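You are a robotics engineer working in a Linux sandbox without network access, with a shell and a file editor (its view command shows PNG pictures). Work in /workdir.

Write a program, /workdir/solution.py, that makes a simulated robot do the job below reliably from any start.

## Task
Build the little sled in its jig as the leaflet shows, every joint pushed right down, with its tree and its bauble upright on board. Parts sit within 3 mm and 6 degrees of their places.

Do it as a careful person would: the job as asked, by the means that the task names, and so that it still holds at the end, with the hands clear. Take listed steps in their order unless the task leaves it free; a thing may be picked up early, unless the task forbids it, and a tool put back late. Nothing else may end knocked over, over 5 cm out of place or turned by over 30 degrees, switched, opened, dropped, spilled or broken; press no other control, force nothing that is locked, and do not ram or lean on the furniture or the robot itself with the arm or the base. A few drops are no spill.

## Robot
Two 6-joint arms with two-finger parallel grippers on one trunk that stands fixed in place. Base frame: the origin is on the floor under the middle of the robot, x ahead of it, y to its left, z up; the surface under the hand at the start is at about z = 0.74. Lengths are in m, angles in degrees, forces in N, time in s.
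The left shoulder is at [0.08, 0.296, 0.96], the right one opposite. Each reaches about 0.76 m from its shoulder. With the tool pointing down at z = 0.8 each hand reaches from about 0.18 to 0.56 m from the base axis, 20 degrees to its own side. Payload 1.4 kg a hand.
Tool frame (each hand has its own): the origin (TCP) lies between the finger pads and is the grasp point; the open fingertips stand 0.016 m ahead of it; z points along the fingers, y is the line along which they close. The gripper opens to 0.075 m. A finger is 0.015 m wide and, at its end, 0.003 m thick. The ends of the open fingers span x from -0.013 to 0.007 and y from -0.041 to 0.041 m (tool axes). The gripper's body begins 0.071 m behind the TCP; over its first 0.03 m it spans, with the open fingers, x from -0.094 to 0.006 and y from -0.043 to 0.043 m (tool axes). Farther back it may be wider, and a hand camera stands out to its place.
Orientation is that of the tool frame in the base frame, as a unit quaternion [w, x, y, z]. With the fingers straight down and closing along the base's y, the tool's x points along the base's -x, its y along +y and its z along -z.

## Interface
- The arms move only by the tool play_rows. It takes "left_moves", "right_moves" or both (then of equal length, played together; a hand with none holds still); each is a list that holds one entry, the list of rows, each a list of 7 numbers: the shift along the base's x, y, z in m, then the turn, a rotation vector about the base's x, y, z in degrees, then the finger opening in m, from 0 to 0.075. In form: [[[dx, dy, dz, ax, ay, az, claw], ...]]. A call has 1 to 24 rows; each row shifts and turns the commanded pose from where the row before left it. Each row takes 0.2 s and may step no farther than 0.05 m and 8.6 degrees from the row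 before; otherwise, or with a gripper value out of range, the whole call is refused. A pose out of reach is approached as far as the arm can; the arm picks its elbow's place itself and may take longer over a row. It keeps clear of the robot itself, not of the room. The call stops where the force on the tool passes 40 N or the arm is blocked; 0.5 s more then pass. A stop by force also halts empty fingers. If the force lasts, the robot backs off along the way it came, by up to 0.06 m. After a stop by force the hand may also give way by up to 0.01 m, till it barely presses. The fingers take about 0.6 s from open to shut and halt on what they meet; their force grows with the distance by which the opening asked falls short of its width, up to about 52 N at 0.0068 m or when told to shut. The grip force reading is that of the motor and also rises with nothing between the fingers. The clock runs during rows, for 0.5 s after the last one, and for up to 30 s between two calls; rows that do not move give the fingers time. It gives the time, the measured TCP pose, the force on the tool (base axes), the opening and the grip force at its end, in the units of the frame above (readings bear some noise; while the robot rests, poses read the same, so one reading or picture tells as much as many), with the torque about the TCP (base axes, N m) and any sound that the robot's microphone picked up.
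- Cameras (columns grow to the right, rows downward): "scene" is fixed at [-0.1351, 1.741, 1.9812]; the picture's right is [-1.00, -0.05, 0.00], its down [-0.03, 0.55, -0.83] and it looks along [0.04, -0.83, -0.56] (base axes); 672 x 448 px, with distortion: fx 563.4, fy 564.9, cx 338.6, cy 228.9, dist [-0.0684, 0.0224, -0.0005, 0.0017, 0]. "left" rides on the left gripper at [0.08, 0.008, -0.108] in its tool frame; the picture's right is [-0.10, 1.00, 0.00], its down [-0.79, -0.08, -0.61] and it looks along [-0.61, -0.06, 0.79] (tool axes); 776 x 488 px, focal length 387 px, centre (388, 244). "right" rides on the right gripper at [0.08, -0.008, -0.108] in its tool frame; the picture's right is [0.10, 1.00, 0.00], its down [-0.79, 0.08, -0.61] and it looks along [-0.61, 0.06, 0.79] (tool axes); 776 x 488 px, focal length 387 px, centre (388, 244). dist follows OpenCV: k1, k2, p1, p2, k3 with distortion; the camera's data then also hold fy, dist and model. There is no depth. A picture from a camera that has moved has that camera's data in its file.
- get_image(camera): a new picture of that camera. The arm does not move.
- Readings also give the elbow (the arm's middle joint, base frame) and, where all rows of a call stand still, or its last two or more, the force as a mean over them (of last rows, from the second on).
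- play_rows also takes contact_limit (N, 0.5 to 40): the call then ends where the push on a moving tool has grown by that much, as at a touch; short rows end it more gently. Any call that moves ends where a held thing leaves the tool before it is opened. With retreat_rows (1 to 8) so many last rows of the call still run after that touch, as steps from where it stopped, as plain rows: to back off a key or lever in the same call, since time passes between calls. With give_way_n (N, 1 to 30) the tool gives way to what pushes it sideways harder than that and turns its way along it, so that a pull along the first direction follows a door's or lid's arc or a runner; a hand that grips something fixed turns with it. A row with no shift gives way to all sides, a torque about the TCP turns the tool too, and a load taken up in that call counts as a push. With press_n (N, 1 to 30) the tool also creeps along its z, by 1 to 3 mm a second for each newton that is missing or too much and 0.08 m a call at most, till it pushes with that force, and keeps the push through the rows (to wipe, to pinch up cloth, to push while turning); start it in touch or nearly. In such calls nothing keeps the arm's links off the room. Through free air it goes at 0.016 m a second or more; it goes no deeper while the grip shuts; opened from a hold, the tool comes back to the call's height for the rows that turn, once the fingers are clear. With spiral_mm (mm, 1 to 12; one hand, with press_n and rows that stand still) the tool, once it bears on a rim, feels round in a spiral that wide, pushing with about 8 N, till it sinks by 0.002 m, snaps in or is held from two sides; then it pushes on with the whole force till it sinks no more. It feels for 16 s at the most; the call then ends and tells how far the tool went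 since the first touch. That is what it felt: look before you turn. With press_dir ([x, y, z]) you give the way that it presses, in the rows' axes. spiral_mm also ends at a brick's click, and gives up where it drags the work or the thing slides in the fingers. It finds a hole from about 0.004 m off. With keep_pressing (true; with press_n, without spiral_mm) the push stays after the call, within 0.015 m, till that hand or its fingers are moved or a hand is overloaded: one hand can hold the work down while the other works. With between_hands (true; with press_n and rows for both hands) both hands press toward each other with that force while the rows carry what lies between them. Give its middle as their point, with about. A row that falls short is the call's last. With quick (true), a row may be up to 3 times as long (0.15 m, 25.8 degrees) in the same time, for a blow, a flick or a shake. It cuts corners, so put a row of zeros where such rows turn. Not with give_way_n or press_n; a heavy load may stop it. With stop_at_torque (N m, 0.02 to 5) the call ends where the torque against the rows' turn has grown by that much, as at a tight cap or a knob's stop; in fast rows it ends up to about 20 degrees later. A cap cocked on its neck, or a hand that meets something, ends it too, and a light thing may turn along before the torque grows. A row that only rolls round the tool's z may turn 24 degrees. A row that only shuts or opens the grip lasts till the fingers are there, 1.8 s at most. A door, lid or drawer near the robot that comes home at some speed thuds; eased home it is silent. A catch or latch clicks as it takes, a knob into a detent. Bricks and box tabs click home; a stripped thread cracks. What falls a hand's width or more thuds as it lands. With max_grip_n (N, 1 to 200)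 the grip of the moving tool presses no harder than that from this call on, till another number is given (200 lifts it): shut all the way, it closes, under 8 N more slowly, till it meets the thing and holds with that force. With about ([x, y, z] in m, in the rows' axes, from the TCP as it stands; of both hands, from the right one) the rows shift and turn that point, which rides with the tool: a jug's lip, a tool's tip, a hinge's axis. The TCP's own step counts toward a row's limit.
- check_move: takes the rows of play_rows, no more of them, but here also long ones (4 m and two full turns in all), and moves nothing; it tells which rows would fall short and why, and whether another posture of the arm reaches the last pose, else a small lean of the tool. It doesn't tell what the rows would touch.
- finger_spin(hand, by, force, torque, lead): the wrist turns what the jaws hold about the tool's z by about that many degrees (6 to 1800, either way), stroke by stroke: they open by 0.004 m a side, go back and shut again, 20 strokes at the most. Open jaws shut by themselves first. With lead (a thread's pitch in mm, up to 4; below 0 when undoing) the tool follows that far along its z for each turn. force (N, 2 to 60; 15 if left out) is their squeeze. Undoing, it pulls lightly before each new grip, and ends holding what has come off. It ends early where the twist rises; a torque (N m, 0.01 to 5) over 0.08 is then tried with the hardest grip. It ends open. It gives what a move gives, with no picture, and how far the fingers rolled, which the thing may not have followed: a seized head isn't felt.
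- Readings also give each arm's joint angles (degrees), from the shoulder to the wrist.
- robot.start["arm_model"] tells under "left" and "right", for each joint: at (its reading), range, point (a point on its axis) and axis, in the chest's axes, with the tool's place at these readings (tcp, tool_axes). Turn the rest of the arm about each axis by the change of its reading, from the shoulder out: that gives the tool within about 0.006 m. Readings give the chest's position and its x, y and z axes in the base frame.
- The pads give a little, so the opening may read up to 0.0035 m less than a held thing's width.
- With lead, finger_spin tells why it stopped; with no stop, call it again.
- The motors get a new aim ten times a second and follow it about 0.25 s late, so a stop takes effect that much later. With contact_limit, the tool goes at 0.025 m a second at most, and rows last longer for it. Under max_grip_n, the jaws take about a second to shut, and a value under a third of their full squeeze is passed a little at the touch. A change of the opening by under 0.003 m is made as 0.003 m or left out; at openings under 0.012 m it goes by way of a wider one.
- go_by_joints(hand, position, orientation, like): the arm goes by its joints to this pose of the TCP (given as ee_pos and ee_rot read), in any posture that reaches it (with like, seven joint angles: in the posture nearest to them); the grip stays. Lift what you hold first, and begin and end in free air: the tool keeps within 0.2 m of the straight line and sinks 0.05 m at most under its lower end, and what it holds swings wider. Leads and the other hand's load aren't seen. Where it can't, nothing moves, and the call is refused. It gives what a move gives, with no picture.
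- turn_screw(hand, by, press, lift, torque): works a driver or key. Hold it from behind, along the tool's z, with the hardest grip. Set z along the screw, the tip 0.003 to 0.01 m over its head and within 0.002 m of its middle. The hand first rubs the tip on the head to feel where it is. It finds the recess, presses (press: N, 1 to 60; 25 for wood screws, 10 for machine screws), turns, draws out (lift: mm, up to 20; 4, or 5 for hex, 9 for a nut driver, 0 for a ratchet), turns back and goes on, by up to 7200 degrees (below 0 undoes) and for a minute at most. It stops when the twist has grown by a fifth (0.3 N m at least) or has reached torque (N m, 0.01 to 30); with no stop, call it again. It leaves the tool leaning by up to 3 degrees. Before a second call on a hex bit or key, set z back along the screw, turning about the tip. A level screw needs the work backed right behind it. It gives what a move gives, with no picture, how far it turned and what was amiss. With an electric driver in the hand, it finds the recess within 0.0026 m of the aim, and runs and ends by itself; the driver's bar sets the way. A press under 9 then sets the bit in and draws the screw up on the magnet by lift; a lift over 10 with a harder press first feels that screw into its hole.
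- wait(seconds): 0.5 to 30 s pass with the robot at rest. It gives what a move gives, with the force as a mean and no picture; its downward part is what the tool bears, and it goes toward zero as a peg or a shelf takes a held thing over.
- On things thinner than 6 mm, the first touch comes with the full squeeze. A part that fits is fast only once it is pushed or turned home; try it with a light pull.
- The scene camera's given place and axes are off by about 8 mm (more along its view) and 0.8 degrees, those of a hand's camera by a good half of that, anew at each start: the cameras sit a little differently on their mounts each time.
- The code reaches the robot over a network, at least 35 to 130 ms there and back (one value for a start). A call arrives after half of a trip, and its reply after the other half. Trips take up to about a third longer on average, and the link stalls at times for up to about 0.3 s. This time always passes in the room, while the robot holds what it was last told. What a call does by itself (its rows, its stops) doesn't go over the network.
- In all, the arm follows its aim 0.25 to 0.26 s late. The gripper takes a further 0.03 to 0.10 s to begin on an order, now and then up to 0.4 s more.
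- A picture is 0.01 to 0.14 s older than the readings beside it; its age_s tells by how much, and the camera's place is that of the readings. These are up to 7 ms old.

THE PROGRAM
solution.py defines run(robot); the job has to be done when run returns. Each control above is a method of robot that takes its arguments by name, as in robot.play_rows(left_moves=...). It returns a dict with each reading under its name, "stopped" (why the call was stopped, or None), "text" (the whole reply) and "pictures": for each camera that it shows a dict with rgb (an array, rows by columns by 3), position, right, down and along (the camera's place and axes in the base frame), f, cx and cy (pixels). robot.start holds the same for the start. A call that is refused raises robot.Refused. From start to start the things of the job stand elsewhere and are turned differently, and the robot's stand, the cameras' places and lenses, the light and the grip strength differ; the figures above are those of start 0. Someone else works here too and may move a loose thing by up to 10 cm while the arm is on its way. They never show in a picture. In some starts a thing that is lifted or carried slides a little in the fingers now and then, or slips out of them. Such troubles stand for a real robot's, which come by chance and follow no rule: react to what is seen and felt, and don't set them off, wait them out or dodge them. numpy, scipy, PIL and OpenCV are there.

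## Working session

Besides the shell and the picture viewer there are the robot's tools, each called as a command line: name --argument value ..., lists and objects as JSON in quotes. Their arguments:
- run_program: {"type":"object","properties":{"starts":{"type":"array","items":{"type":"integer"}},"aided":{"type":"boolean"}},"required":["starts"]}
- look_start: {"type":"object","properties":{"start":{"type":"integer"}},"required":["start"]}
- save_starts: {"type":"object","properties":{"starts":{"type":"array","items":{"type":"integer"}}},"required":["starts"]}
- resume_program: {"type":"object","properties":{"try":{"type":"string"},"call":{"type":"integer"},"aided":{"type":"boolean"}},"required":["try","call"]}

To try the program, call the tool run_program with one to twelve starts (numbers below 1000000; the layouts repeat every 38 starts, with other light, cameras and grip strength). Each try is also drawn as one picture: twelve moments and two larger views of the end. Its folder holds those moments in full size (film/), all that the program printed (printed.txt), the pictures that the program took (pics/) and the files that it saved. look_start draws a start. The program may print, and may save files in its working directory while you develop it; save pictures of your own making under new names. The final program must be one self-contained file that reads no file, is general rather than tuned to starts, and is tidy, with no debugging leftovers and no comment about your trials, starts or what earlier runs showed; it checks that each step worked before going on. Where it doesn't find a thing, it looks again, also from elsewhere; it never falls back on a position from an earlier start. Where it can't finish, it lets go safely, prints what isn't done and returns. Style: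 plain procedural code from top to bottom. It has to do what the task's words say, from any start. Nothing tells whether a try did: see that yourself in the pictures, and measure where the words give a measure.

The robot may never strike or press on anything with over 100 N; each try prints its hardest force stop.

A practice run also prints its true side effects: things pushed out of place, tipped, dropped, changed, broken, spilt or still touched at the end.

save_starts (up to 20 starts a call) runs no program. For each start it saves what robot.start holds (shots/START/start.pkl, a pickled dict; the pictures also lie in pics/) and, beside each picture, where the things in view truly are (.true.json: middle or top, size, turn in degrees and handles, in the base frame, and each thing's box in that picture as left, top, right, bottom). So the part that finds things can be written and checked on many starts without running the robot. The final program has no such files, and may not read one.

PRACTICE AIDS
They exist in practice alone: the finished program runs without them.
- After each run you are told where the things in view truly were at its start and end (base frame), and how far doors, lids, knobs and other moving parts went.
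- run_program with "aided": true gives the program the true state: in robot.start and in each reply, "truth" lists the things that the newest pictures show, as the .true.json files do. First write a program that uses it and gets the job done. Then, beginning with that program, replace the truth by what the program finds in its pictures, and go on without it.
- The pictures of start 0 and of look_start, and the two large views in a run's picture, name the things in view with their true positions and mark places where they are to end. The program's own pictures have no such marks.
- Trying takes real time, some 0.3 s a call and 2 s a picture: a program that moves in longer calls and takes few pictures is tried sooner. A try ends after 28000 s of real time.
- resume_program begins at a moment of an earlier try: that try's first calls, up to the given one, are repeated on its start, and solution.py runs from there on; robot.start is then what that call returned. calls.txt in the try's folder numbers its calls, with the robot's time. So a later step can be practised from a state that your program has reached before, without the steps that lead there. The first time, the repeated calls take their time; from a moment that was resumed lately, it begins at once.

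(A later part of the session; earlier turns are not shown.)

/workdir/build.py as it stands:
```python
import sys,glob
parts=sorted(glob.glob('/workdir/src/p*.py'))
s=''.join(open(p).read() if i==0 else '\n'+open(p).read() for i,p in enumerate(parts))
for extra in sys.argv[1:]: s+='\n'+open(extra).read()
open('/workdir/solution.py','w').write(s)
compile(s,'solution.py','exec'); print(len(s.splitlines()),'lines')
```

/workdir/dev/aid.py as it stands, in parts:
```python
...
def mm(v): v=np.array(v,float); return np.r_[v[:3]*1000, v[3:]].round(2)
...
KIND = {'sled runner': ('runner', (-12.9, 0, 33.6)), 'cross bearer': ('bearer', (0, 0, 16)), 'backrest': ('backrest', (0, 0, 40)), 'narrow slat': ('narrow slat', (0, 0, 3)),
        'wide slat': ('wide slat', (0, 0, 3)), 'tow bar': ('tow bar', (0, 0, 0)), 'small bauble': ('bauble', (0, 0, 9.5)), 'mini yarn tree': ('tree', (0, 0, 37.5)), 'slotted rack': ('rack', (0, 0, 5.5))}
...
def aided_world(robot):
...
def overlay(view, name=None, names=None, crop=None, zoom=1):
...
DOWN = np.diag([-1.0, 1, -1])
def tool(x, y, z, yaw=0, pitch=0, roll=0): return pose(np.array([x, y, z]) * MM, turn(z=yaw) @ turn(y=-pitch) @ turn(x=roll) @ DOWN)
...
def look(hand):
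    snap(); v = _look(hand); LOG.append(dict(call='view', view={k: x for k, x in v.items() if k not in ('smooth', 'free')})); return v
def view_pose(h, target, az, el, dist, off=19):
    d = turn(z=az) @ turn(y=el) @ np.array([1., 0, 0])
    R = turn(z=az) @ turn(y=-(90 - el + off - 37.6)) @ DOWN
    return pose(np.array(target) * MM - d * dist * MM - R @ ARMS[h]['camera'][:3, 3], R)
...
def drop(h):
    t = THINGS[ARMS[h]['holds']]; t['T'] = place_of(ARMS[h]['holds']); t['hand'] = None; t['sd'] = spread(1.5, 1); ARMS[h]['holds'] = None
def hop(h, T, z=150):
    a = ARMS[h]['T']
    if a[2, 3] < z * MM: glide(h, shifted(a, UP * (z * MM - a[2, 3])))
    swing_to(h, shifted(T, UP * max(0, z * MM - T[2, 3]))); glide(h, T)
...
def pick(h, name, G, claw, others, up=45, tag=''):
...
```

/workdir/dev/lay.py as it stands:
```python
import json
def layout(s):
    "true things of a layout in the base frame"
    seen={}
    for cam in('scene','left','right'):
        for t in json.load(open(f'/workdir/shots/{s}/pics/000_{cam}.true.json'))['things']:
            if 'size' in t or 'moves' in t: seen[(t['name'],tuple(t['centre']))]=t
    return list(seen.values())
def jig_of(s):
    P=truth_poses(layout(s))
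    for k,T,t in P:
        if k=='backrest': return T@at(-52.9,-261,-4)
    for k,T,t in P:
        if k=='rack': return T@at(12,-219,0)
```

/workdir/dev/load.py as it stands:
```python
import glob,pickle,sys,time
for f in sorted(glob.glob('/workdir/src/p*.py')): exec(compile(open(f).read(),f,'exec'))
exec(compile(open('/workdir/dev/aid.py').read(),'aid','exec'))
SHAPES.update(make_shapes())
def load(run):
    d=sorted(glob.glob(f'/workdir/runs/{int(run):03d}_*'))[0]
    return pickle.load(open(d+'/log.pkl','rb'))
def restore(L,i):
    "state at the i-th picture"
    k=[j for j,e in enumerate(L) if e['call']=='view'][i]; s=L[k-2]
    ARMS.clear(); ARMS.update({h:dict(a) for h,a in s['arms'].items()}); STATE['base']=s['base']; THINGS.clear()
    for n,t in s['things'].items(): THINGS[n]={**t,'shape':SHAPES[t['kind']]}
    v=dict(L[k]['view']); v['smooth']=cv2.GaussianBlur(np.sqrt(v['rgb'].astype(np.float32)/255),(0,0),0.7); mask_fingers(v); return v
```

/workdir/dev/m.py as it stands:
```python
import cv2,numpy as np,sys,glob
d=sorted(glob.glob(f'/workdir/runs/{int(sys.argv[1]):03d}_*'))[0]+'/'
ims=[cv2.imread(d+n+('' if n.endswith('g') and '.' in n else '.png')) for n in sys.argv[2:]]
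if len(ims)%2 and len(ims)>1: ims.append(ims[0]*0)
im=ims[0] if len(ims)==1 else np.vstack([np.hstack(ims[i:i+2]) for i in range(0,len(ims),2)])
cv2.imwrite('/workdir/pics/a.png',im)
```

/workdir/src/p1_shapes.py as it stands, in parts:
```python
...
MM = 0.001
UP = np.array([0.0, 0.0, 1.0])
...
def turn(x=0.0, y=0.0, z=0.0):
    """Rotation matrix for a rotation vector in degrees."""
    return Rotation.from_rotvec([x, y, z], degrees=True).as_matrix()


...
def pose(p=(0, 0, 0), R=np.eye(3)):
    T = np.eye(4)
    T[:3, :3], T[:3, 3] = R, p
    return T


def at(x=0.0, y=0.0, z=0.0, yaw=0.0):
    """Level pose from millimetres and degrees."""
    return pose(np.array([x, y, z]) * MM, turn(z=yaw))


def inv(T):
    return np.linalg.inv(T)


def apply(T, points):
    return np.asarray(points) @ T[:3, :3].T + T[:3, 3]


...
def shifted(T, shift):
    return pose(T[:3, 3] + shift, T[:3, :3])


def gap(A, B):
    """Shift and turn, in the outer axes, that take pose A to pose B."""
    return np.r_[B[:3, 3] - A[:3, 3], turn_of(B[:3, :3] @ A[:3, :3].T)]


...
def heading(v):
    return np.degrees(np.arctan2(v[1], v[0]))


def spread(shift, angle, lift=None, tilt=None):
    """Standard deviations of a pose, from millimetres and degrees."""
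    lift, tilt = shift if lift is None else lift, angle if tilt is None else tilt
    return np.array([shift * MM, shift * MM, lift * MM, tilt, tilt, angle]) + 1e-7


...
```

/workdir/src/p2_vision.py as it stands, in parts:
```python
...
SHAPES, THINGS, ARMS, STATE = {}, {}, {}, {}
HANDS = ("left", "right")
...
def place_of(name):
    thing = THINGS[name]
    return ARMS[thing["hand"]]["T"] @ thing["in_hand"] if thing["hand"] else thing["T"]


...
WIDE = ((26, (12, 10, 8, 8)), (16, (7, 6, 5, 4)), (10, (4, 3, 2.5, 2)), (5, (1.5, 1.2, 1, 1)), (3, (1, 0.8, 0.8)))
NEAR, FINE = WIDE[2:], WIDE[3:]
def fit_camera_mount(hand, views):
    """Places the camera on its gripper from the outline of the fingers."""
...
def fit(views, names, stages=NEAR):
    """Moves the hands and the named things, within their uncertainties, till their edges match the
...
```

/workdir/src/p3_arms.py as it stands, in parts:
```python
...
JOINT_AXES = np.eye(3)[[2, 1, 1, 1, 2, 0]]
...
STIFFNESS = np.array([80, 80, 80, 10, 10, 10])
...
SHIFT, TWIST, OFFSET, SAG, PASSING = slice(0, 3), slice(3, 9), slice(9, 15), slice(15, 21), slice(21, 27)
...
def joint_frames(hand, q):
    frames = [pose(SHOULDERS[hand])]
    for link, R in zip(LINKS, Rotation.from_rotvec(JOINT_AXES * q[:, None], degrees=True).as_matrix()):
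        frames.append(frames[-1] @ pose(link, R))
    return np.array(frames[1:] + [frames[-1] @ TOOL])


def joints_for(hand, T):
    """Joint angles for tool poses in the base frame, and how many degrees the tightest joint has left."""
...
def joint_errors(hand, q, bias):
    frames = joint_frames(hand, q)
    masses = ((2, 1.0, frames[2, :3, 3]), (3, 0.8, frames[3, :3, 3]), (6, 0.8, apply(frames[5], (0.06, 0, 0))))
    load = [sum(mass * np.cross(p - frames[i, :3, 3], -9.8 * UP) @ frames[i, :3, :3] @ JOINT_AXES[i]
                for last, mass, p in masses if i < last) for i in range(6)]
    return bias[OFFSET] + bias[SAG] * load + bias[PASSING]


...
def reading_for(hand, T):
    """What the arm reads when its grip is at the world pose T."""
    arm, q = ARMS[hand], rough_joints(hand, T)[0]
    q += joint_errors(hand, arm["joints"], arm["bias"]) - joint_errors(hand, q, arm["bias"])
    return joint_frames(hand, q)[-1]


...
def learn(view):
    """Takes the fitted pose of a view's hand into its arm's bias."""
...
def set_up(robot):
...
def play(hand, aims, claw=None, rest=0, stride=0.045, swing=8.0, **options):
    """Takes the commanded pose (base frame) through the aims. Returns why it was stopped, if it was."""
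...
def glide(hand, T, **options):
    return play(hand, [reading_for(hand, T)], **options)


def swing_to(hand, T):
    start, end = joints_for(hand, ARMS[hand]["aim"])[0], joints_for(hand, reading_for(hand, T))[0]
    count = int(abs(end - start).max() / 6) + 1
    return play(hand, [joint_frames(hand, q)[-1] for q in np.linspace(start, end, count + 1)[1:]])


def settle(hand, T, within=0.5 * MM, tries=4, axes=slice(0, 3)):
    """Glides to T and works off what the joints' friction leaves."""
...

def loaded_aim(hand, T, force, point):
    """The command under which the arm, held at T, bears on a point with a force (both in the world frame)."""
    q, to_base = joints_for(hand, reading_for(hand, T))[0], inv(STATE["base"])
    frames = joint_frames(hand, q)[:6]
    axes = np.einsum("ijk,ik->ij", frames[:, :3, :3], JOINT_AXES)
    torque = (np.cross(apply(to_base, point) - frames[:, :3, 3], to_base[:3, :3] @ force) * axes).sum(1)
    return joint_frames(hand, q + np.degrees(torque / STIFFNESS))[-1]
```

```bash
cd /workdir; head -22 runs/012_start11/printed.txt
```

```text
start r2 [-0.  -0.2  0.3 -3.2  0.   0. ] 0.92 r1 [-0.7 -0.3  0.7 -3.1 -0.1 -0.1] 0.90 b2 [-0.1 10.  13.8 -0.3 -3.1 -1.6] 0.32 b1 [ 3.6  2.4 10.5  0.2 -4.6  0.9] 0.87
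above r2 [-0.  -0.2  0.2 -3.2  0.   0. ] 0.91 r1 [-0.7 -0.2  0.6 -3.  -0.1 -0.1] 0.90 b2 [ 0.2 10.4 12.   2.  -4.9 -1.7] 0.32 b1 [ 3.6  2.4 10.4  0.  -4.7  0.9] 0.87
w 0.0066
5 0 None [ 2.04  1.66  8.97  0.28 -0.68  0.17] [-0.8  1.2  5.9]
   r2 [-0.  -0.1  0.2 -2.9  0.1  0.1] 0.89 r1 [-0.  -0.   0.4 -2.6 -0.  -0. ] 0.91 b2 [-1.   8.7 13.   1.8 -3.9 -2.1] 0.33 b1 [ 4.2  2.1 10.3  0.1 -7.2  0.3] 0.87
5 -3 None [ 2.41 -0.22  9.86  0.02 -0.58 -0.03] [-0.9  2.5  6.1]
   r2 [-0.  -0.2  0.2 -2.8  0.   0.1] 0.89 r1 [-0.  -0.1  0.4 -2.5 -0.  -0. ] 0.90 b2 [-1.3  8.4 13.2  2.  -4.1 -2.1] 0.32 b1 [ 4.1  2.  10.4  0.2 -6.9  0.3] 0.88
15 -2 None [ 2.48  2.62  8.47  0.38 -0.4   0.12] [ 0.   1.5 15.9]
   r2 [ 0.  -0.1  0.1 -2.9  0.   0.1] 0.89 r1 [-0.  -0.1  0.4 -2.5 -0.  -0. ] 0.90 b2 [-1.4  8.3 13.5  1.8 -3.5 -2. ] 0.33 b1 [ 4.2  2.1 10.1  0.  -6.9  0.3] 0.87
22 0 None [ 2.71  3.16  8.35  0.66 -0.26  0.09] [ 0.1  0.4 23.8]
   r2 [-0.  -0.1  0.2 -2.9  0.1  0.1] 0.89 r1 [-0.  -0.1  0.4 -2.5  0.  -0. ] 0.90 b2 [-1.8  7.9 13.9  1.8 -3.5 -2.1] 0.33 b1 [ 4.2  2.1 10.1  0.  -7.   0.3] 0.88
30 0 None [-1.13  4.    4.23  0.74  0.68  0.14] [ 0.6 -0.4 26.6]
   r2 [ 0.3  0.5 -0.7 -2.8 -0.1 -0. ] 0.88 r1 [-0.1  0.2  0.1 -2.1  0.   0.1] 0.86 b2 [-1.4  8.5 13.3  2.  -3.4 -2.1] 0.33 b1 [ 4.2  3.  13.4  3.4 -6.6 -0.3] 0.36
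36 0 None [ 1.29  2.23  5.28  0.5  -0.18  0.09] [-1.1  0.4 36.2]
   r2 [ 0.1  0.  -0.1 -2.9  0.   0.1] 0.89 r1 [ 0.  -0.   0.3 -2.2  0.   0. ] 0.89 b2 [-0.9  9.4 12.5  1.8 -2.7 -1.8] 0.34 b1 [  4.6   2.    9.4   0.  -10.6   0.4] 0.87
0 0 None [ 6.26 -0.12 15.19 -0.46 -1.52  0.18] [-0.4  0.6  6.4]
   r2 [-0.3 -0.6  0.7 -2.8  0.1  0.1] 0.72 r1 [-0.8 -1.5  2.1 -1.2  0.2  0.2] 0.68 b2 [-0.4  9.5 12.6  1.8 -2.8 -1.9] 0.32 b1 [  5.    3.2   8.9   0.  -10.7   0.6] 0.49
off r2 [-0.  -0.2  0.2 -2.5  0.  -0. ] 0.89 r1 [ 0.1 -0.1  0.4 -2.2 -0.1 -0.1] 0.89 b2 [-0.   9.5 12.3  2.8 -5.7 -2.1] 0.29 b1 [  4.5   1.9  10.1  -0.2 -11.1   0.3] 0.83
above r2 [ 0.1 -0.1  0.1 -2.5 -0.  -0.1] 0.90 r1 [ 0.1 -0.1  0.3 -2.2 -0.  -0.1] 0.89 b2 [ 0.1 10.3 13.6  2.6 -4.4 -1.1] 0.22 b1 [  4.6   1.7  10.2  -0.1 -11.4   0.3] 0.76
w 0.0
5 0 None [-13.91   4.92  -5.23   0.88   3.38  -0.09] [-0.7  0.9  0.6]
   r2 [-0.  -0.2  0.2 -2.5  0.  -0. ] 0.89 r1 [ 0.  -0.   0.3 -2.2 -0.  -0.1] 0.91 b2 [-0.3  7.9 14.2  1.5 -2.6 -3.1] 0.28 b1 [  4.6   1.8  10.1  -0.1 -11.3   0.4] 0.76
```

```bash
cd /workdir && ls runs/012_start11/ runs/012_start11/film | head -40; sed -n '95,125p' runs/012_start11/calls.txt | tr '\n' ';'; echo; sed -n '95,125p' runs/011_start11/calls.txt | tr '\n' ';'; python3 dev/m.py 12 z-52_left z-52_right
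```

```text
runs/012_start11/:
calls.txt
film
film.png
log.pkl
pics
printed.txt
solution.py
z-52_left.png
z-52_right.png
z52_left.png
z52_right.png

runs/012_start11/film:
00_88s.png
01_99s.png
02_105s.png
03_119s.png
04_137s.png
05_146s.png
06_163s.png
07_172s.png
08_192s.png
09_213s.png
10_225s.png
11_242s.png
95 88.0 s play_rows;96 88.1 s get_image;97 88.2 s get_image;98 89.5 s wait;99 90.5 s play_rows;100 92.3 s play_rows;101 93.3 s play_rows;102 94.3 s play_rows;103 94.4 s get_image;104 95.8 s play_rows;105 96.8 s play_rows;106 97.7 s play_rows;107 98.7 s play_rows;108 98.8 s get_image;109 100.9 s play_rows;110 101.7 s play_rows;111 102.9 s play_rows;112 105.0 s play_rows;113 105.8 s play_rows;114 105.8 s get_image;115 106.0 s get_image;116 107.3 s play_rows;117 108.3 s play_rows;118 109.3 s play_rows;119 110.3 s play_rows;120 110.4 s get_image;121 110.5 s get_image;122 113.1 s play_rows;123 116.1 s play_rows;124 119.2 s play_rows;125 122.2 s play_rows;
95 88.0 s play_rows;96 88.1 s get_image;97 88.2 s get_image;98 89.5 s wait;99 90.5 s play_rows;100 92.3 s play_rows;101 93.3 s play_rows;102 94.3 s play_rows;103 94.4 s get_image;104 95.8 s play_rows;105 96.8 s play_rows;106 97.7 s play_rows;107 98.7 s play_rows;108 98.8 s get_image;109 100.9 s play_rows;110 101.7 s play_rows;111 102.7 s play_rows;112 104.9 s play_rows;113 105.7 s play_rows;114 105.8 s get_image;115 105.9 s get_image;116 107.3 s play_rows;117 108.3 s play_rows;118 109.3 s play_rows;119 110.2 s play_rows;120 110.3 s get_image;121 110.4 s get_image;122 113.1 s play_rows;123 116.1 s play_rows;124 119.1 s play_rows;125 122.1 s play_rows;
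```

View /workdir/pics/a.png

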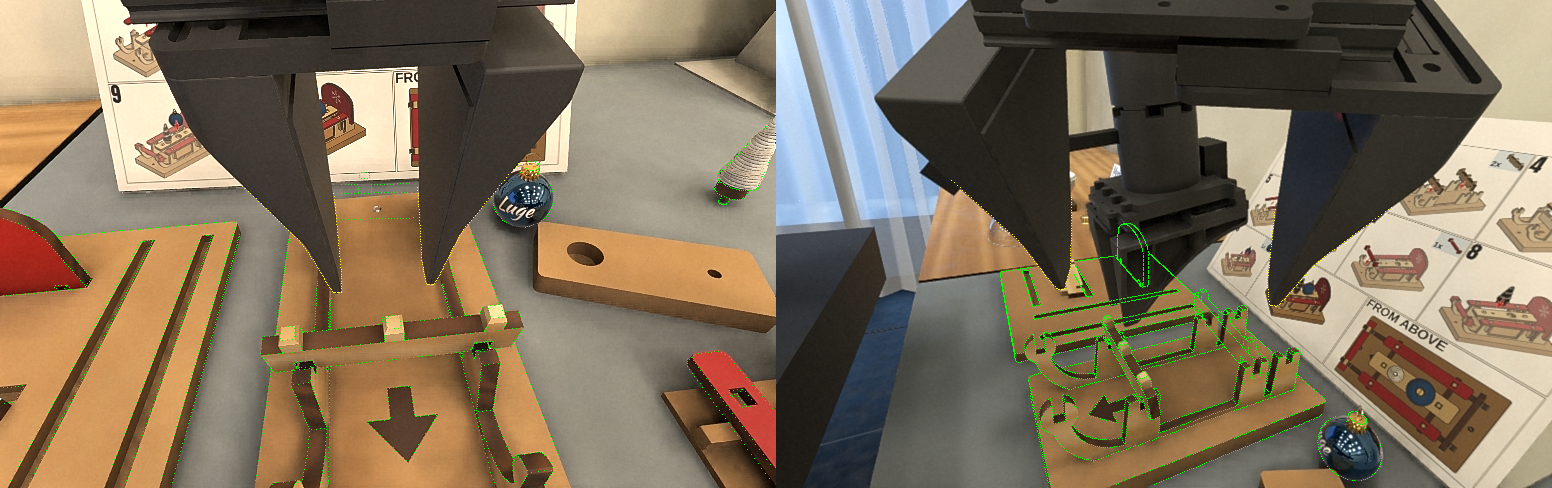

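```bash
cd /workdir && python3 -c "
import cv2,numpy as np
d='runs/012_start11/film/'
ims=[cv2.imread(d+n) for n in('01_99s.png','02_105s.png')]
print(ims[0].shape)
cv2.imwrite('pics/a.png',cv2.resize(np.hstack(ims),None,fx=.8,fy=.8))"; ls runs/012_start11/pics | head -20; python3 - <<'EOF'
exec(open('/workdir/dev/load.py').read())
L=load(11)
for e in L:
    if e['call']=='play_rows' and 10<e['n']<32: r=e['r']; print(e['n'],r['time_s'],r['left_ee_pos'],r['left_width'],r['left_contact_force'],r['stopped'],[l for l in r['text'].split('\n') if 'sound' in l or 'hear' in l])
EOF
```

```text
(400, 640, 3)
198_right.json
198_right.png
200_left.json
200_left.png
201_right.json
201_right.png
205_left.json
205_left.png
206_right.json
206_right.png
213_left.json
213_left.png
215_right.json
215_right.png
217_left.json
217_left.png
218_right.json
218_right.png
220_left.json
220_left.png
12 100.9 [0.3889, 0.4437, 0.7838] 0.0066 [-0.1, -0.3, 1.1] None []
13 101.7 [0.3887, 0.4436, 0.8217] 0.0066 [2.6, 0.3, -1.0] None []
14 102.7 [0.3879, 0.4435, 0.8872] 0.0066 [-0.1, 0.5, -0.6] None []
15 104.9 [0.465, 0.1745, 0.8908] 0.0066 [1.3, -0.8, -0.1] None []
16 105.7 [0.4644, 0.1753, 0.8507] 0.0066 [-0.1, -0.4, 1.2] None []
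19 107.3 [0.4649, 0.1778, 0.8387] 0.0066 [0.7, -0.8, 0.9] None []
20 108.3 [0.4659, 0.1784, 0.84] 0.0066 [3.3, -0.8, -0.8] None []
21 109.3 [0.4646, 0.1784, 0.8395] 0.0066 [-0.1, -0.5, 0.1] None []
22 110.2 [0.4651, 0.1786, 0.8396] 0.0066 [-0.4, 0.4, 0.1] None []
25 113.1 [0.4678, 0.1791, 0.8311] 0.0066 [-1.3, 0.9, 7.6] None []
26 116.1 [0.4678, 0.1794, 0.8316] 0.0066 [1.2, -0.6, 2.3] None []
27 119.1 [0.4678, 0.1794, 0.8313] 0.0066 [0.6, -1.0, 3.9] None []
28 122.1 [0.4671, 0.1793, 0.8305] 0.0066 [1.8, 1.1, 7.5] None []
29 125.1 [0.4659, 0.1802, 0.8267] 0.0066 [-0.8, -0.4, 11.9] None []
30 128.2 [0.4632, 0.1803, 0.8223] 0.0066 [0.6, 0.4, 17.9] None []
```

View /workdir/pics/a.png

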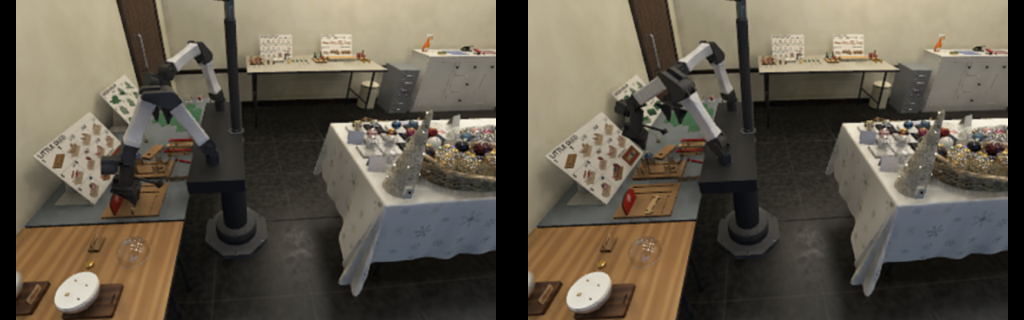

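```bash
cd /workdir && python3 - <<'EOF'
s=open('/workdir/src/p3_arms.py').read()
i=s.index('def loaded_aim')
s=s[:i]+'''def loaded_aim(hand, T, force, point):
    """The command under which the arm, held at T, bears on a point with a force (both in the world frame)."""
    bias, q = ARMS[hand]["bias"], joints_for(hand, reading_for(hand, T))[0]
    frames = STATE["base"] @ pose(bias[SHIFT]) @ joint_frames(hand, q + joint_errors(hand, q, bias))[:6]
    torque = (np.cross(point - frames[:, :3, 3], force) * np.einsum("ijk,ik->ij", frames[:, :3, :3], JOINT_AXES)).sum(1)
    return joint_frames(hand, q + np.degrees(torque / STIFFNESS))[-1]
'''
open('/workdir/src/p3_arms.py','w').write(s)
EOF
cat > exp/e6.py <<'EOF'
DONE = {}
def survey(tag, extra=(), save=None, show=True):
    for k in DONE: THINGS[k]['sd'] = spread(2, 2)
    views = [look(h) for h in HANDS]
    for _ in range(2): r = fit(views, ['jig', *DONE, *extra], WIDE[1:] if _ == 0 else NEAR)
    for v in views: learn(v)
    if save:
        for v in views: overlay(v, '%s_%s.png' % (save, v['hand']))
    if show: print(tag, *['%s%s %s %.2f' % (k[0], k[-1], mm(gap(DONE[k], place_of(k))).round(1).tolist(), r[k][0]) for k in DONE if k in show or show is True] if show is not True else ['%s%s %s %.2f' % (k[0], k[-1], mm(gap(DONE[k], place_of(k))).round(1).tolist(), r[k][0]) for k in DONE])
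def push(h, goal, point, forces, pics=(), name=None, wig=0, bias=(0, 0)):
    arm = ARMS[h]; side = np.array(bias, float)
    for F in forces:
        off = gap(goal, arm['T']); T = shifted(goal, UP * off[2]); p = point + UP * off[2]
        ring = [(1, 0), (0, 1), (-1, 0), (0, -1), (0, 0)] if F <= wig else [(0, 0)]
        s = play(h, [loaded_aim(h, T, np.r_[side + np.array(w) * (1 + .3 * F), -F], p) for w in ring], rest=1, stride=.02)
        off = gap(goal, arm['T']); side = np.clip(side - off[:2] / MM * .15, -1 - .15 * F, 1 + .15 * F)
        print('   F', F, mm(off).round(1).tolist(), arm['force'].round(1).tolist(), s or '', [l for l in STATE['reply']['text'].split('\n') if 'ound' in l or 'click' in l] or '')
        if F in pics: survey('      ', [name] if name else [], show=False); print('      seen', mm(gap(PUT[name], place_of(name))).round(1).tolist())
    for share in (.5, 0): play(h, [loaded_aim(h, shifted(goal, UP * gap(goal, arm['T'])[2]), np.r_[side, -F] * share, point)], stride=.03)
PUT = {}
def place(h, name, goal, travel, forces, pics=(), claw=.03, point=(0, 0, 0), wig=3, bias=(0, 0)):
    arm = ARMS[h]; PUT[name] = goal
    grip = lambda dz: shifted(goal, UP * dz * MM) @ inv(THINGS[name]['in_hand'])
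    hop(h, grip(travel + 12)); g0 = THINGS[name]['in_hand']
    survey('over', [name], save=name + 'c', show=False); print(name, 'w', arm['width'], 'in hand moved', mm(gap(g0, THINGS[name]['in_hand'])))
    THINGS[name]['sd'] = spread(.7, .7)
    settle(h, grip(travel + 2)); survey('near', [name], show=False); print('  seen', mm(gap(goal, place_of(name))))
    glide(h, grip(travel - 2), stride=0.002); print('  down', mm(gap(goal, place_of(name))), arm['force'].round(1))
    THINGS[name]['sd'] = spread(1.5, 2)
    push(h, grip(0), apply(goal, point), forces, pics, name, wig, bias)
    play(h, [], claw=claw, rest=4); drop(h); DONE[name] = goal
    glide(h, shifted(arm['T'], UP * .05)); survey('END', save=name + 'e')
def press(h, name, point, pitch, F, claw=0.0):
    p = apply(place_of(name), np.array(point) * MM); R = tool(0, 0, 0, 0, pitch)[:3, :3]
    G = pose(p - R @ np.array([.005, 0, .016]), R)
    hop(h, shifted(G, UP * .012), 100); play(h, [], claw=claw, rest=3); survey('', show=False)
    p = apply(place_of(name), np.array(point) * MM); G = pose(p - R @ np.array([.005, 0, .016]), R)
    settle(h, shifted(G, UP * .002)); glide(h, shifted(G, -UP * .002))
    print(' press', name, point); push(h, G, p, [f for f in (5, 10, 15, 20, 25, 30) if f <= F]); glide(h, shifted(G, UP * .03))
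def go(robot):
    set_up(robot); aided_world(robot)
    h = 'left'; arm = ARMS[h]
    hop('right', view_pose('right', (0, 0, 30), 60, 40, 380), 200)
    swing_to(h, tool(20, 60, 170, 0, 10))
    for hand in HANDS:
        v = look(hand); fit_camera_mount(hand, [v]); fit([v], ['jig'], WIDE[:1] + WIDE); learn(v)
    runners = sorted(['runner 1', 'runner 2'], key=lambda n: THINGS[n]['T'][1, 3])
    for name, side in zip(runners, (-1, 1)):
        pick(h, name, tool(52.5, 0, 40, 0, 15), .03, ['jig', 'rack'])
        place(h, name, at(0, side * 40, 8), 8, (1.5, 2, 3, 5, 8), point=(.03, 0, 0), bias=(1, 0))
    for name, x in (('bearer 2', 52.5), ('bearer 1', -52.5)):
        T = THINGS[name]['T']
        if T[0, 0] < 0: THINGS[name]['T'] = T @ at(yaw=180)
        G = pose((0, 0, .019), turn(x=-15) @ turn(z=-90) @ DOWN) if x > 0 else tool(0, 0, 23.5, 0, 5) @ at(0, 0, -16)
        pick(h, name, G, 0.03, ['rack'])
        dx = np.mean([THINGS[n]['T'][0, 3] for n in runners]) / MM
        place(h, name, at(x + dx, 0, 38), 20, (1.5, 2, 3, 4, 6, 8, 10, 12, 14, 17, 20, 24, 28), (4, 10, 20, 28), point=(0, 0, .02))
    for name in ('bearer 1', 'bearer 2'):
        for y in (-32, 32): press(h, name, (0, y, 22), 15, 25)
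        survey('PRESSED', save=name + 'p')
    for name, y, w in (('wide slat', 0, 32), ('narrow slat 1', 42, 20), ('narrow slat 2', -42, 20)):
        pick(h, name, tool(0, 0, -1.5, 0, 10) @ at(0, 0, -16), w * MM + .018, [])
        dx, dy = np.mean([apply(THINGS[n]['T'], (0, 0, .03))[:2] for n in ('bearer 1', 'bearer 2')], 0) / MM
        place(h, name, at(dx, y + dy, 60), 10, (1.5, 2, 3, 4, 6, 8, 10, 12, 14, 17, 20, 24), (4, 12, 24), claw=w * MM + .01)
EOF
python3 build.py dev/aid.py exp/e6.py
```

```text
899 lines
```

run_program --starts '[11]' --aided true

```text
start 11: the program ran to its end; ended at 392 s after 408 calls; force stops 1, the hardest at 40 N; side effects: none; picture: runs/013_start11/film.png
truly, at the start (base frame, m): sled runner middle [0.398, 0.359, 0.778], turned -90.0 degrees; sled runner middle [0.398, 0.314, 0.778], turned -90.0 degrees; cross bearer middle [0.252, 0.269, 0.756], turned -176.0 degrees; cross bearer middle [0.393, 0.441, 0.76], turned -90.0 degrees; backrest middle [0.473, 0.441, 0.784], turned -90.0 degrees; narrow slat middle [0.292, 0.014, 0.756], turned -90.0 degrees; narrow slat middle [0.293, -0.106, 0.756], turned -90.0 degrees; wide slat middle [0.293, -0.046, 0.756], turned -90.0 degrees; tow bar middle [0.238, 0.117, 0.748], turned 160.0 degrees; small bauble middle [0.511, 0.065, 0.772], turned -128.0 degrees; mini yarn tree middle [0.512, -0.115, 0.777], turned -104.0 degrees; slat rest middle [0.293, -0.046, 0.746], turned -90.0 degrees; slotted rack middle [0.408, 0.399, 0.745], turned -90.0 degrees; ornament rack middle [0.438, 0.005, 0.748], turned -111.0 degrees; green mailer left inner wall middle [0.325, -0.276, 0.741], turned to -0.0 degrees (shut 90.0, open 0.0); leaflet middle [0.678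, 0.201, 0.873], turned -94.0 degrees
truly, at the end (base frame, m): sled runner middle [0.407, 0.221, 0.782], turned -90.0 degrees; sled runner middle [0.424, 0.142, 0.785], turned -90.0 degrees; cross bearer middle [0.374, 0.183, 0.806], turned -90.0 degrees; cross bearer middle [0.488, 0.182, 0.805], turned -89.0 degrees; backrest middle [0.472, 0.441, 0.784], turned -90.0 degrees; narrow slat middle [0.292, 0.014, 0.756], turned -90.0 degrees; wide slat middle [0.293, -0.046, 0.756], turned -90.0 degrees; tow bar middle [0.238, 0.117, 0.748], turned 160.0 degrees; small bauble middle [0.511, 0.065, 0.772], turned -128.0 degrees; leaflet middle [0.712, 0.195, 0.873], turned -98.0 degrees; slat rest middle [0.293, -0.046, 0.746], turned -90.0 degrees; ornament rack middle [0.438, 0.005, 0.748], turned -111.0 degrees; slotted rack middle [0.407, 0.399, 0.745], turned -90.0 degrees; green mailer left inner wall middle [0.325, -0.276, 0.741], turned to -0.0 degrees (shut 90.0, open 0.0); name board middle [0.487, 0.64, 0.763], turned -90.0 degrees; slotted block middle [0.487, 0.64, 0.747], turned -90.0 degrees
truly, parts that move: green mailer left inner wall turns from 90 (shut) to 0 (open) degrees: -0 at the start, -0 to -0 on the way, -0 at the end; green mailer left outer wall turns from 90 (shut) to 0 (open) degrees: -0 at the start, -0 to -0 on the way, -0 at the end; green mailer left lid wing turns from 90 (shut) to 0 (open) degrees: 0 at the start, 0 to 0 on the way, 0 at the end
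, -0.4] [4.4, -0.9, 0.8]  
   F 12 [-3.2, 0.8, -184.2, 3.4, 2.8, -0.6] [1.8, 0.0, -0.4]  
      seen [-14.2, 16.0, -177.5, 3.4, 2.8, -0.6]
   F 14 [5.8, 0.4, -213.3, 3.6, -0.5, -0.1] [2.0, -0.3, 3.3]  
   F 17 [4.3, 1.1, -227.3, 4.0, -1.1, -0.0] [-2.4, 0.2, 5.2]  
   F 20 [4.2, 2.3, -244.7, 4.3, -0.7, -0.3] [-7.1, 0.0, 9.8]  
   F 24 [6.7, 4.7, -251.3, 4.7, -1.8, -0.0] [0.6, -0.1, -0.6] stopped in row 3 (left hand): the force on the tool passed its limit at 40 N (the readings are from after the stop); the commanded pose is now the measured one 
      seen [10.6, 31.6, -257.9, 6.3, -1.2, -0.7]
END r2 [18.7, -0.0, 3.5, -3.4, -3.2, -0.2] 0.94 r1 [0.2, 0.4, 0.4, -3.3, -0.4, 0.1] 0.86 b2 [11.0, 1.9, 11.5, -1.0, 4.7, 2.3] 0.80 b1 [4.8, 3.6, 10.7, -1.6, -1.6, 0.2] 0.90 wt [-33.0, -128.5, 118.6, -6.7, -4.5, 2.7] 0.37 n1 [-2.1, 8.9, -260.3, 1.4, -0.4, 0.1] 0.19
above hand [[0.0, 0.0, 0.0]] {'narrow slat 2': '0.00/0'}
at hand [[0.0, 0.0, 0.0]] {'narrow slat 2': '0.00/0'}
grasp err [191.14 132.75 107.57  -3.42  -3.85  -0.82]
w 0.0 39.4
narrow slat 2 w 0.0 in hand moved [0. 0. 0. 0. 0. 0.]
  seen [ -75.74 -205.2   -15.26   -1.36   -2.01    0.05]
  down [ -78.26 -205.02  -22.74   -0.93   -1.53   -0.19] [ 4. -1.  0.]
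   F 1.5 [-67.8, -200.4, -44.4, -0.2, -2.2, -0.2] [0.0, -0.8, -0.1]  
   F 2 [-48.5, -189.7, -59.5, 2.3, -5.7, -0.2] [-5.3, 2.1, 0.5]  
   F 3 [-39.8, -188.4, -75.7, 3.2, -6.5, -0.0] [-1.9, 0.8, 0.7]  
   F 4 [-32.4, -185.0, -91.7, 4.2, -7.3, -0.0] [-2.7, 0.9, 0.7]  
      seen [-14.3, -175.3, -124.1, 4.2, -7.4, -0.1]
   F 6 [-30.4, -184.1, -92.8, 4.3, -7.7, 0.0] [1.1, -1.6, 0.1]  
   F 8 [-21.8, -175.1, -97.2, 6.6, -9.4, -0.0] [-0.9, 0.4, 0.0]  
   F 10 [-21.8, -175.0, -97.3, 6.5, -9.5, -0.0] [-1.6, 1.1, -1.0]  
   F 12 [-16.2, -167.2, -103.4, 9.0, -10.8, 0.4] [-0.5, 0.2, -0.8]  
      seen [12.8, -144.8, -155.7, 9.0, -10.8, 0.4]
   F 14 [-6.9, -160.1, -109.2, 11.4, -12.8, 0.6] [4.4, -1.9, -2.0]  
   F 17 [4.0, -151.5, -110.2, 13.8, -15.4, 1.3] [1.4, -1.2, -1.0]  
   F 20 [7.1, -144.0, -110.8, 16.7, -16.1, 1.2] [-0.6, -1.1, 0.7]  
   F 24 [5.3, -132.0, -117.6, 21.2, -15.7, 0.6] [-1.4, 0.6, 1.2]  
      seen [52.2, -71.6, -202.3, 21.2, -15.7, 0.6]
END r2 [18.7, -0.2, 3.8, -3.4, -3.2, -0.1] 0.93 r1 [-0.0, -0.2, 0.9, -3.3, -0.3, 0.2] 0.86 b2 [11.5, 1.9, 11.3, -0.9, 5.0, 2.0] 0.86 b1 [5.0, 3.7, 10.6, -1.4, -1.5, 0.3] 0.90 wt [-31.2, -123.1, 116.4, -5.2, -5.4, 3.6] 0.33 n1 [-3.2, 27.2, -248.4, -0.5, -1.2, 1.0] 1.00 n2 [-11.7, 4.1, -130.2, 0.1, -0.4, -0.2] 0.30
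```

```bash
cd /workdir; grep -v '^above\|^at hand' runs/013_start11/printed.txt | head -118 | cut -c1-250 | sed 's/, / /g'
```

```text
grasp err [ 1.21 -0.06 -0.94  0.04 -0.21  0.42]
w 0.0074 51.4
runner 2 w 0.0074 in hand moved [-0.72 -0.5   1.14  0.64 -0.3  -0.54]
  seen [-1.75 -0.02  9.43  0.93  0.31 -0.09]
  down [-0.51 -0.18  8.16  0.51  0.05  0.05] [ 0.2 -1.3  2.1]
   F 1.5 [4.0 0.4 7.6 0.2 -1.0 0.1] [-0.8 -0.6 0.7]  
   F 2 [3.2 -0.0 7.7 0.0 -0.7 0.1] [-1.0 0.5 0.2]  
   F 3 [5.6 0.2 7.0 0.1 -1.4 0.1] [0.8 -0.7 2.8]  
   F 5 [5.1 -0.4 6.7 0.0 -1.3 -0.0] [2.8 -0.9 3.9]  
   F 8 [3.9 -0.7 5.9 -0.0 -1.2 -0.2] [0.7 -0.9 8.1]  
END r2 [4.8 0.0 3.2 -0.4 -2.8 -0.0] 0.91
grasp err [ 0.34  0.09  0.08  0.02  0.06 -0.25]
w 0.0074 51.2
runner 1 w 0.0074 in hand moved [-0.5  -0.15  0.93  1.04 -0.2  -0.22]
  seen [ 0.07  0.01 10.39  0.64 -0.05  0.01]
  down [ 0.68 -0.86  8.03 -0.   -0.43 -0.02] [-1.  -0.1  0.3]
   F 1.5 [0.5 0.0 8.0 0.1 -0.2 0.3] [-2.5 0.1 0.3]  
   F 2 [0.7 0.1 5.2 0.0 -0.1 0.1] [1.7 -0.2 -0.3]  
   F 3 [0.2 -0.3 0.1 -0.0 -0.0 0.1] [-2.8 0.5 0.6]  
   F 5 [-0.0 -0.9 -0.6 0.1 -0.0 0.0] [-2.9 0.0 3.2]  
   F 8 [0.1 0.3 -1.0 0.1 -0.0 0.1] [-1.5 -0.8 8.4]  
END r2 [4.7 0.1 3.3 -0.0 -2.7 0.0] 0.91 r1 [-0.5 0.2 -0.1 -0.2 -0.1 -0.2] 0.88
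grasp err [-1.19 -0.9   4.67 -0.5   0.76  0.49]
w 0.0074 51.3
bearer 2 w 0.0074 in hand moved [ 0.09 -2.31  0.51 -0.37 -0.54 -0.56]
  seen [-0.8   0.89 20.98  0.1   0.1   0.11]
  down [-0.6   0.25 20.77  0.09  0.08 -0.09] [ 0.6 -0.2  0.9]
   F 1.5 [-2.2 -0.8 20.4 -0.5 0.4 0.1] [1.2 -0.5 2.0]  
   F 2 [-0.2 -1.0 20.2 -0.4 0.1 -0.0] [-1.8 0.7 1.7]  
   F 3 [-0.0 -0.7 19.8 -0.5 -0.0 0.1] [-2.6 0.4 3.2]  
   F 4 [-0.0 -0.2 19.7 -0.2 -0.0 0.0] [0.1 -0.1 3.2]  
      seen [-0.0 -0.1 20.3 -0.4 0.1 0.1]
   F 6 [-0.1 -0.0 20.0 -0.3 0.0 0.0] [-0.5 -0.5 5.9]  
   F 8 [-0.1 -0.0 19.4 -0.5 0.1 0.0] [0.9 -0.2 7.5]  
   F 10 [-0.4 -0.7 18.9 -0.6 0.0 0.0] [0.5 0.4 9.4]  
      seen [-0.0 -0.6 19.9 -0.9 0.2 0.2]
   F 12 [-1.0 -0.2 18.3 -0.5 0.4 0.1] [-0.7 1.2 9.6]  
   F 14 [-1.2 2.0 12.0 -0.1 0.5 0.2] [0.2 1.0 9.9]  
   F 17 [-1.1 1.8 10.8 -0.2 0.7 0.4] [0.6 1.1 13.8]  
   F 20 [-1.4 2.1 9.7 -0.3 0.7 0.6] [0.0 1.6 18.2]  
      seen [-0.7 2.2 11.7 -3.1 1.1 1.0]
   F 24 [-0.8 3.0 10.7 -0.2 0.6 0.8] [0.1 1.8 23.3]  
   F 28 [-2.4 3.2 8.9 -0.1 0.9 0.9] [-2.8 2.2 27.0]  
      seen [-0.7 2.4 11.2 -3.1 1.1 1.4]
END r2 [5.2 -0.1 3.5 -3.9 -2.8 0.0] 0.91 r1 [-0.4 -0.3 0.3 -3.8 -0.0 -0.0] 0.90 b2 [-0.8 2.4 11.2 -3.0 1.2 1.4] 0.84
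grasp err [-2.19  0.56 -0.74  2.09  0.55  0.18]
w 0.0066 51.0
bearer 1 w 0.0066 in hand moved [-0.43  0.77 -0.   -0.17  1.72 -0.51]
  seen [-1.92  0.34 20.65  0.04  0.49 -0.1 ]
  down [-0.63 -0.11 19.64 -0.05  0.21 -0.19] [-1.7 -0.7  1.5]
   F 1.5 [-6.8 1.0 16.9 0.2 1.6 0.2] [-0.5 -0.6 0.7]  
   F 2 [4.5 1.4 15.8 0.2 -1.2 0.1] [-1.4 0.1 -0.1]  
   F 3 [4.0 1.2 15.0 0.2 -0.9 0.1] [1.6 0.9 2.3]  
   F 4 [3.5 1.2 14.7 0.1 -0.8 0.1] [-0.3 0.6 3.3]  
      seen [5.2 3.4 15.3 0.4 -1.1 0.4]
   F 6 [3.4 3.2 14.6 0.5 -0.7 0.1] [-1.6 1.9 4.1]  
   F 8 [2.8 3.3 13.8 0.6 -0.8 0.1] [1.2 2.3 6.2]  
   F 10 [2.3 3.3 13.2 0.7 -0.6 0.1] [0.7 3.2 8.1]  
      seen [3.8 4.4 14.0 0.7 -0.9 0.2]
   F 12 [2.6 4.0 13.5 0.7 -0.7 0.2] [1.3 2.9 10.7]  
   F 14 [2.2 4.0 13.0 0.6 -0.5 0.2] [2.3 4.2 11.7]  
   F 17 [1.7 4.4 12.4 0.7 -0.3 0.2] [1.9 4.3 15.9]  
   F 20 [1.2 4.2 12.0 0.6 -0.4 0.2] [3.2 5.3 19.4]  
      seen [2.7 5.1 13.2 -0.1 -1.3 0.2]
   F 24 [0.1 5.1 11.7 0.8 0.0 0.2] [3.1 4.0 21.8]  
   F 28 [-1.1 4.9 10.3 0.8 0.1 0.2] [2.5 5.5 25.2]  
      seen [2.5 4.8 12.8 -0.2 -1.8 0.2]
END r2 [17.7 -0.0 3.8 -3.3 -3.1 0.1] 0.94 r1 [-0.7 -0.2 0.5 -3.0 -0.2 -0.1] 0.89 b2 [11.2 2.0 11.9 -2.7 2.0 1.6] 0.90 b1 [4.1 2.6 15.2 0.6 0.0 0.3] 0.89
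 press bearer 1 (0 -32 22)
   F 5 [-2.0 0.8 -1.8 0.0 0.4 -0.2] [-0.4 0.8 3.4]  
   F 10 [-2.2 1.0 -2.8 0.1 0.4 0.1] [-0.3 -0.2 9.2]  
   F 15 [-2.1 1.7 -3.7 0.0 0.4 0.0] [1.0 -0.9 14.1]  
   F 20 [-2.7 1.1 -4.7 -0.0 0.8 0.0] [0.5 0.8 20.0]  
   F 25 [-2.8 1.2 -5.6 0.0 0.8 -0.1] [-1.6 0.7 24.0]  
 press bearer 1 (0 32 22)
   F 5 [-1.8 1.0 -3.4 -0.0 0.1 0.1] [0.1 -0.4 3.9]  
   F 10 [-2.0 1.0 -4.0 0.0 0.3 0.1] [-0.2 0.5 9.1]  
   F 15 [-2.2 1.1 -4.7 0.1 0.4 0.1] [0.3 -0.2 13.6]  
   F 20 [-2.5 2.0 -5.6 -0.0 0.1 0.1] [-1.5 0.1 18.3]  
   F 25 [-2.4 1.8 -6.1 -0.0 0.3 0.1] [-1.7 0.9 25.3]  
PRESSED r2 [18.6 -0.3 3.8 -3.3 -3.1 -0.1] 0.90 r1 [-0.2 -0.4 0.5 -3.2 -0.2 -0.1] 0.88 b2 [12.2 1.9 12.0 -2.2 2.2 1.6] 0.88 b1 [4.4 2.1 11.8 -2.1 -1.6 -0.3] 0.85
 press bearer 2 (0 -32 22)
   F 5 [-0.5 0.6 -0.3 -0.1 0.1 0.0] [1.0 -0.3 5.3]  
   F 10 [-0.9 -0.1 -2.3 0.1 0.2 -0.1] [-1.6 0.5 9.0]  
   F 15 [-0.8 0.5 -3.5 0.2 0.3 -0.0] [-0.4 0.4 12.7]  
   F 20 [-1.1 0.6 -4.9 0.1 0.4 -0.0] [0.2 -0.6 18.4]  
   F 25 [-1.8 1.0 -6.5 0.1 0.6 -0.1] [-1.0 0.7 22.9]  
 press bearer 2 (0 32 22)
   F 5 [-0.4 0.1 -0.3 -0.0 0.2 -0.1] [-0.3 0.0 4.6]  
   F 10 [-0.9 0.3 -1.6 -0.0 0.2 -0.1] [-0.6 -0.6 8.9]  
   F 15 [-0.7 0.4 -2.7 -0.1 0.4 -0.0] [-0.2 -0.4 13.5]  
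   F 20 [-1.4 0.1 -3.7 -0.1 0.7 -0.2] [0.2 -0.3 19.0]  
   F 25 [-3.1 0.4 -5.8 -0.1 0.8 -0.0] [0.3 -0.1 24.7]  
PRESSED r2 [18.4 -0.3 3.7 -3.4 -3.1 -0.1] 0.94 r1 [-0.3 -0.1 0.4 -2.8 -0.0 0.0] 0.88 b2 [11.8 2.1 11.0 -1.0 5.4 1.1] 0.90 b1 [4.3 2.2 11.7 -1.7 -1.5 0.1] 0.87
grasp err [129.38 122.78  97.17  -1.01  -1.55  -0.17]
w 0.0 37.2
wide slat w 0.0 in hand moved [ 0.7  -1.97 -5.54 -0.2   2.47 -0.96]
  seen [ -29.58 -134.31   57.     -2.41   -0.5    -0.46]
  down [ -28.63 -131.53   47.46   -1.27   -0.97   -0.11] [-0.7  0.9  0.6]
   F 1.5 [-23.2 -128.8 83.9 -0.6 -2.8 -0.1] [0.4 -0.3 0.5]  
   F 2 [-13.5 -120.4 109.7 1.2 -8.2 1.1] [3.4 -0.7 0.1]  
   F 3 [-16.6 -111.2 131.2 3.1 -11.0 1.8] [-2.7 0.4 -1.3]  
   F 4 [-23.0 -106.9 137.8 4.1 -10.8 1.7] [4.0 -1.3 0.9]  
      seen [3.3 -96.1 102.6 5.3 -10.9 0.4]
   F 6 [-25.4 -101.3 138.8 5.9 -10.7 1.6] [0.0 0.3 -1.0]  
   F 8 [-16.7 -96.4 138.8 7.3 -12.2 2.0] [-0.3 0.0 -0.4]  
   F 10 [-18.3 -87.9 132.7 9.6 -11.0 2.0] [-2.5 1.3 -0.5]  
   F 12 [-10.5 -81.2 130.2 11.4 -11.9 2.4] [-1.4 1.1 -0.5]  
      seen [16.4 -58.7 87.6 11.2 -10.3 1.4]
   F 14 [-3.0 -74.8 125.8 13.4 -12.4 2.6] [-0.3 0.2 0.7]  
   F 17 [6.0 -66.6 112.9 16.4 -12.9 2.8] [3.4 -1.1 1.6]  
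   F 20 [10.4 -58.3 101.5 19.0 -12.1 1.7] [1.1 -0.4 -0.1]  
   F 24 [11.5 -48.0 86.0 22.5 -9.7 -0.0] [1.2 -0.8 0.5]  
      seen [19.6 2.9 39.5 19.0 -5.8 -4.3]
END r2 [18.6 0.1 3.4 -3.4 -3.2 -0.2] 0.95 r1 [-0.0 0.6 0.4 -3.4 -0.4 0.2] 0.89 b2 [11.3 1.7 11.3 -1.0 5.4 1.3] 0.83 b1 [4.3 2.6 11.5 -1.6 -1.5 0.2] 0.86 wt [-31.1 -126.1 115.7 -3.5 -3.1 -1.3] 0.38
grasp err [174.45  37.98 209.84   0.05  -9.73  -0.81]
w 0.0 38.4
narrow slat 1 w 0.0 in hand moved [ 5.64  0.98 -8.49 -0.09  2.06  0.27]
```

```bash
cd /workdir && python3 - <<'EOF'
exec(open('/workdir/dev/load.py').read()); exec(open('/workdir/dev/lay.py').read())
import collections
by=collections.defaultdict(list)
for s in range(38):
    J=jig_of(s)
    for t in layout(s):
        if t['name'] in KIND: continue
        c=np.array(t['centre'])
        if c[0]<0.1 or c[0]>1.0 or abs(c[1])>0.9: continue
        by[t['name']].append((s,*c,*(t.get('size') or [0,0,0]),t.get('yaw',0),*apply(inv(J),c)[:2],t.get('yaw',0)+90-heading(J[:3,0])))
for n,v in by.items():
    v=np.array(v)
    if 'mailer' in n and 'outer' not in n: continue
    print(n,len(v),'x',v[:,1].min(),v[:,1].max(),'y',v[:,2].min(),v[:,2].max(),'size',v[0,4:7])
v=np.array(by['leaflet']); print(v[:,[0,1,2,4,5,6,7,8,9,10]].round(2))
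L=load(13)
print(set(l for e in L if 'r' in e and e['call']=='play_rows' for l in e['r']['text'].split('\n') if ':' not in l[:25] or 'row' in l).__repr__()[:1500])
print([k for k in L[5]['r']] if 'r' in L[5] else '')
EOF
python3 -c "
import cv2,numpy as np
ims=[cv2.resize(cv2.imread('/workdir/shots/%d/pics/000_%s.png'%(s,h))[::-1,::-1],None,fx=.5,fy=.5,interpolation=cv2.INTER_AREA) for s in (3,7,10,14,19,26,31,34) for h in('left','right')]
cv2.imwrite('/workdir/pics/a.png',np.vstack([np.hstack(ims[i:i+4]) for i in range(0,16,4)]))"
```

```text
green mailer left outer wall 26 x 0.325 0.475 y -0.445 -0.345 size [0. 0. 0.]
slat rest 13 x 0.293 0.364 y -0.333 0.012 size [0.17  0.13  0.013]
ornament rack 12 x 0.355 0.522 y -0.454 0.005 size [0.138 0.058 0.016]
clear dome 8 x 0.337 0.487 y 0.58 0.68 size [0.122 0.122 0.074]
name board 2 x 0.537 0.537 y 0.54 0.54 size [0.054 0.004 0.036]
slotted block 1 x 0.537 0.537 y 0.54 0.54 size [0.06  0.04  0.015]
big bauble cap 1 x 0.527 0.527 y 0.625 0.625 size [0.027 0.027 0.031]
leaflet 1 x 0.678 0.678 y 0.201 0.201 size [0.42  0.193 0.265]
[[ 11.     0.68   0.2    0.42   0.19   0.26 -94.     0.26   0.02  -4.  ]]
{"left joints allow a turn about the tool's z of: [20.0, -90.0]", 'left hand out of reach, approached as far as the arm can: row 8 (row 8: the arm would meet the other arm; short by 0.024 m and 1.0 degrees)', "left hand out of reach, approached as far as the arm can: row 1 (row 1: the arm can't take that pose from this posture; short by 0.034 m and 0.0 degrees)", "left joints allow a turn about the tool's z of: [130.0, -110.0]", "left joints allow a turn about the tool's z of: [120.0, -120.0]", 'left hand out of reach, approached as far as the arm can: row 1 (row 1: the arm would meet the other arm; short by 0.045 m and 0.0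 degrees)', "left joints allow a turn about the tool's z of: [80.0, -90.0]", "left joints allow a turn about the tool's z of: [110.0, -130.0]", 'left hand out of reach, approached as far as the arm can: row 4 (row 4: the arm would meet the other arm; short by 0.017 m and 0.0 degrees)', "left hand out of reach, approached as far as the arm can: row 2 (row 2: the arm can't take that pose from this posture; short by 0.008 m and 0.0 degrees)", "left joints allow a turn about the tool's z of: [50.0, -210.0]", "left joints allow a turn about the tool's z of: [40.0, -200.0]", "left joints allow a turn about the tool's z of: [30.0, -90.0]", 'left hand out of reach, approached as far as the arm can: row 1 (row 1: the arm would meet the other arm; short by 0.025 m and 0.0 degrees)', 'left hand out of reach, approached as far as the arm can: row 1 (row 1: the arm woul
['stopped', 'text', 'taken', 'truth']
```

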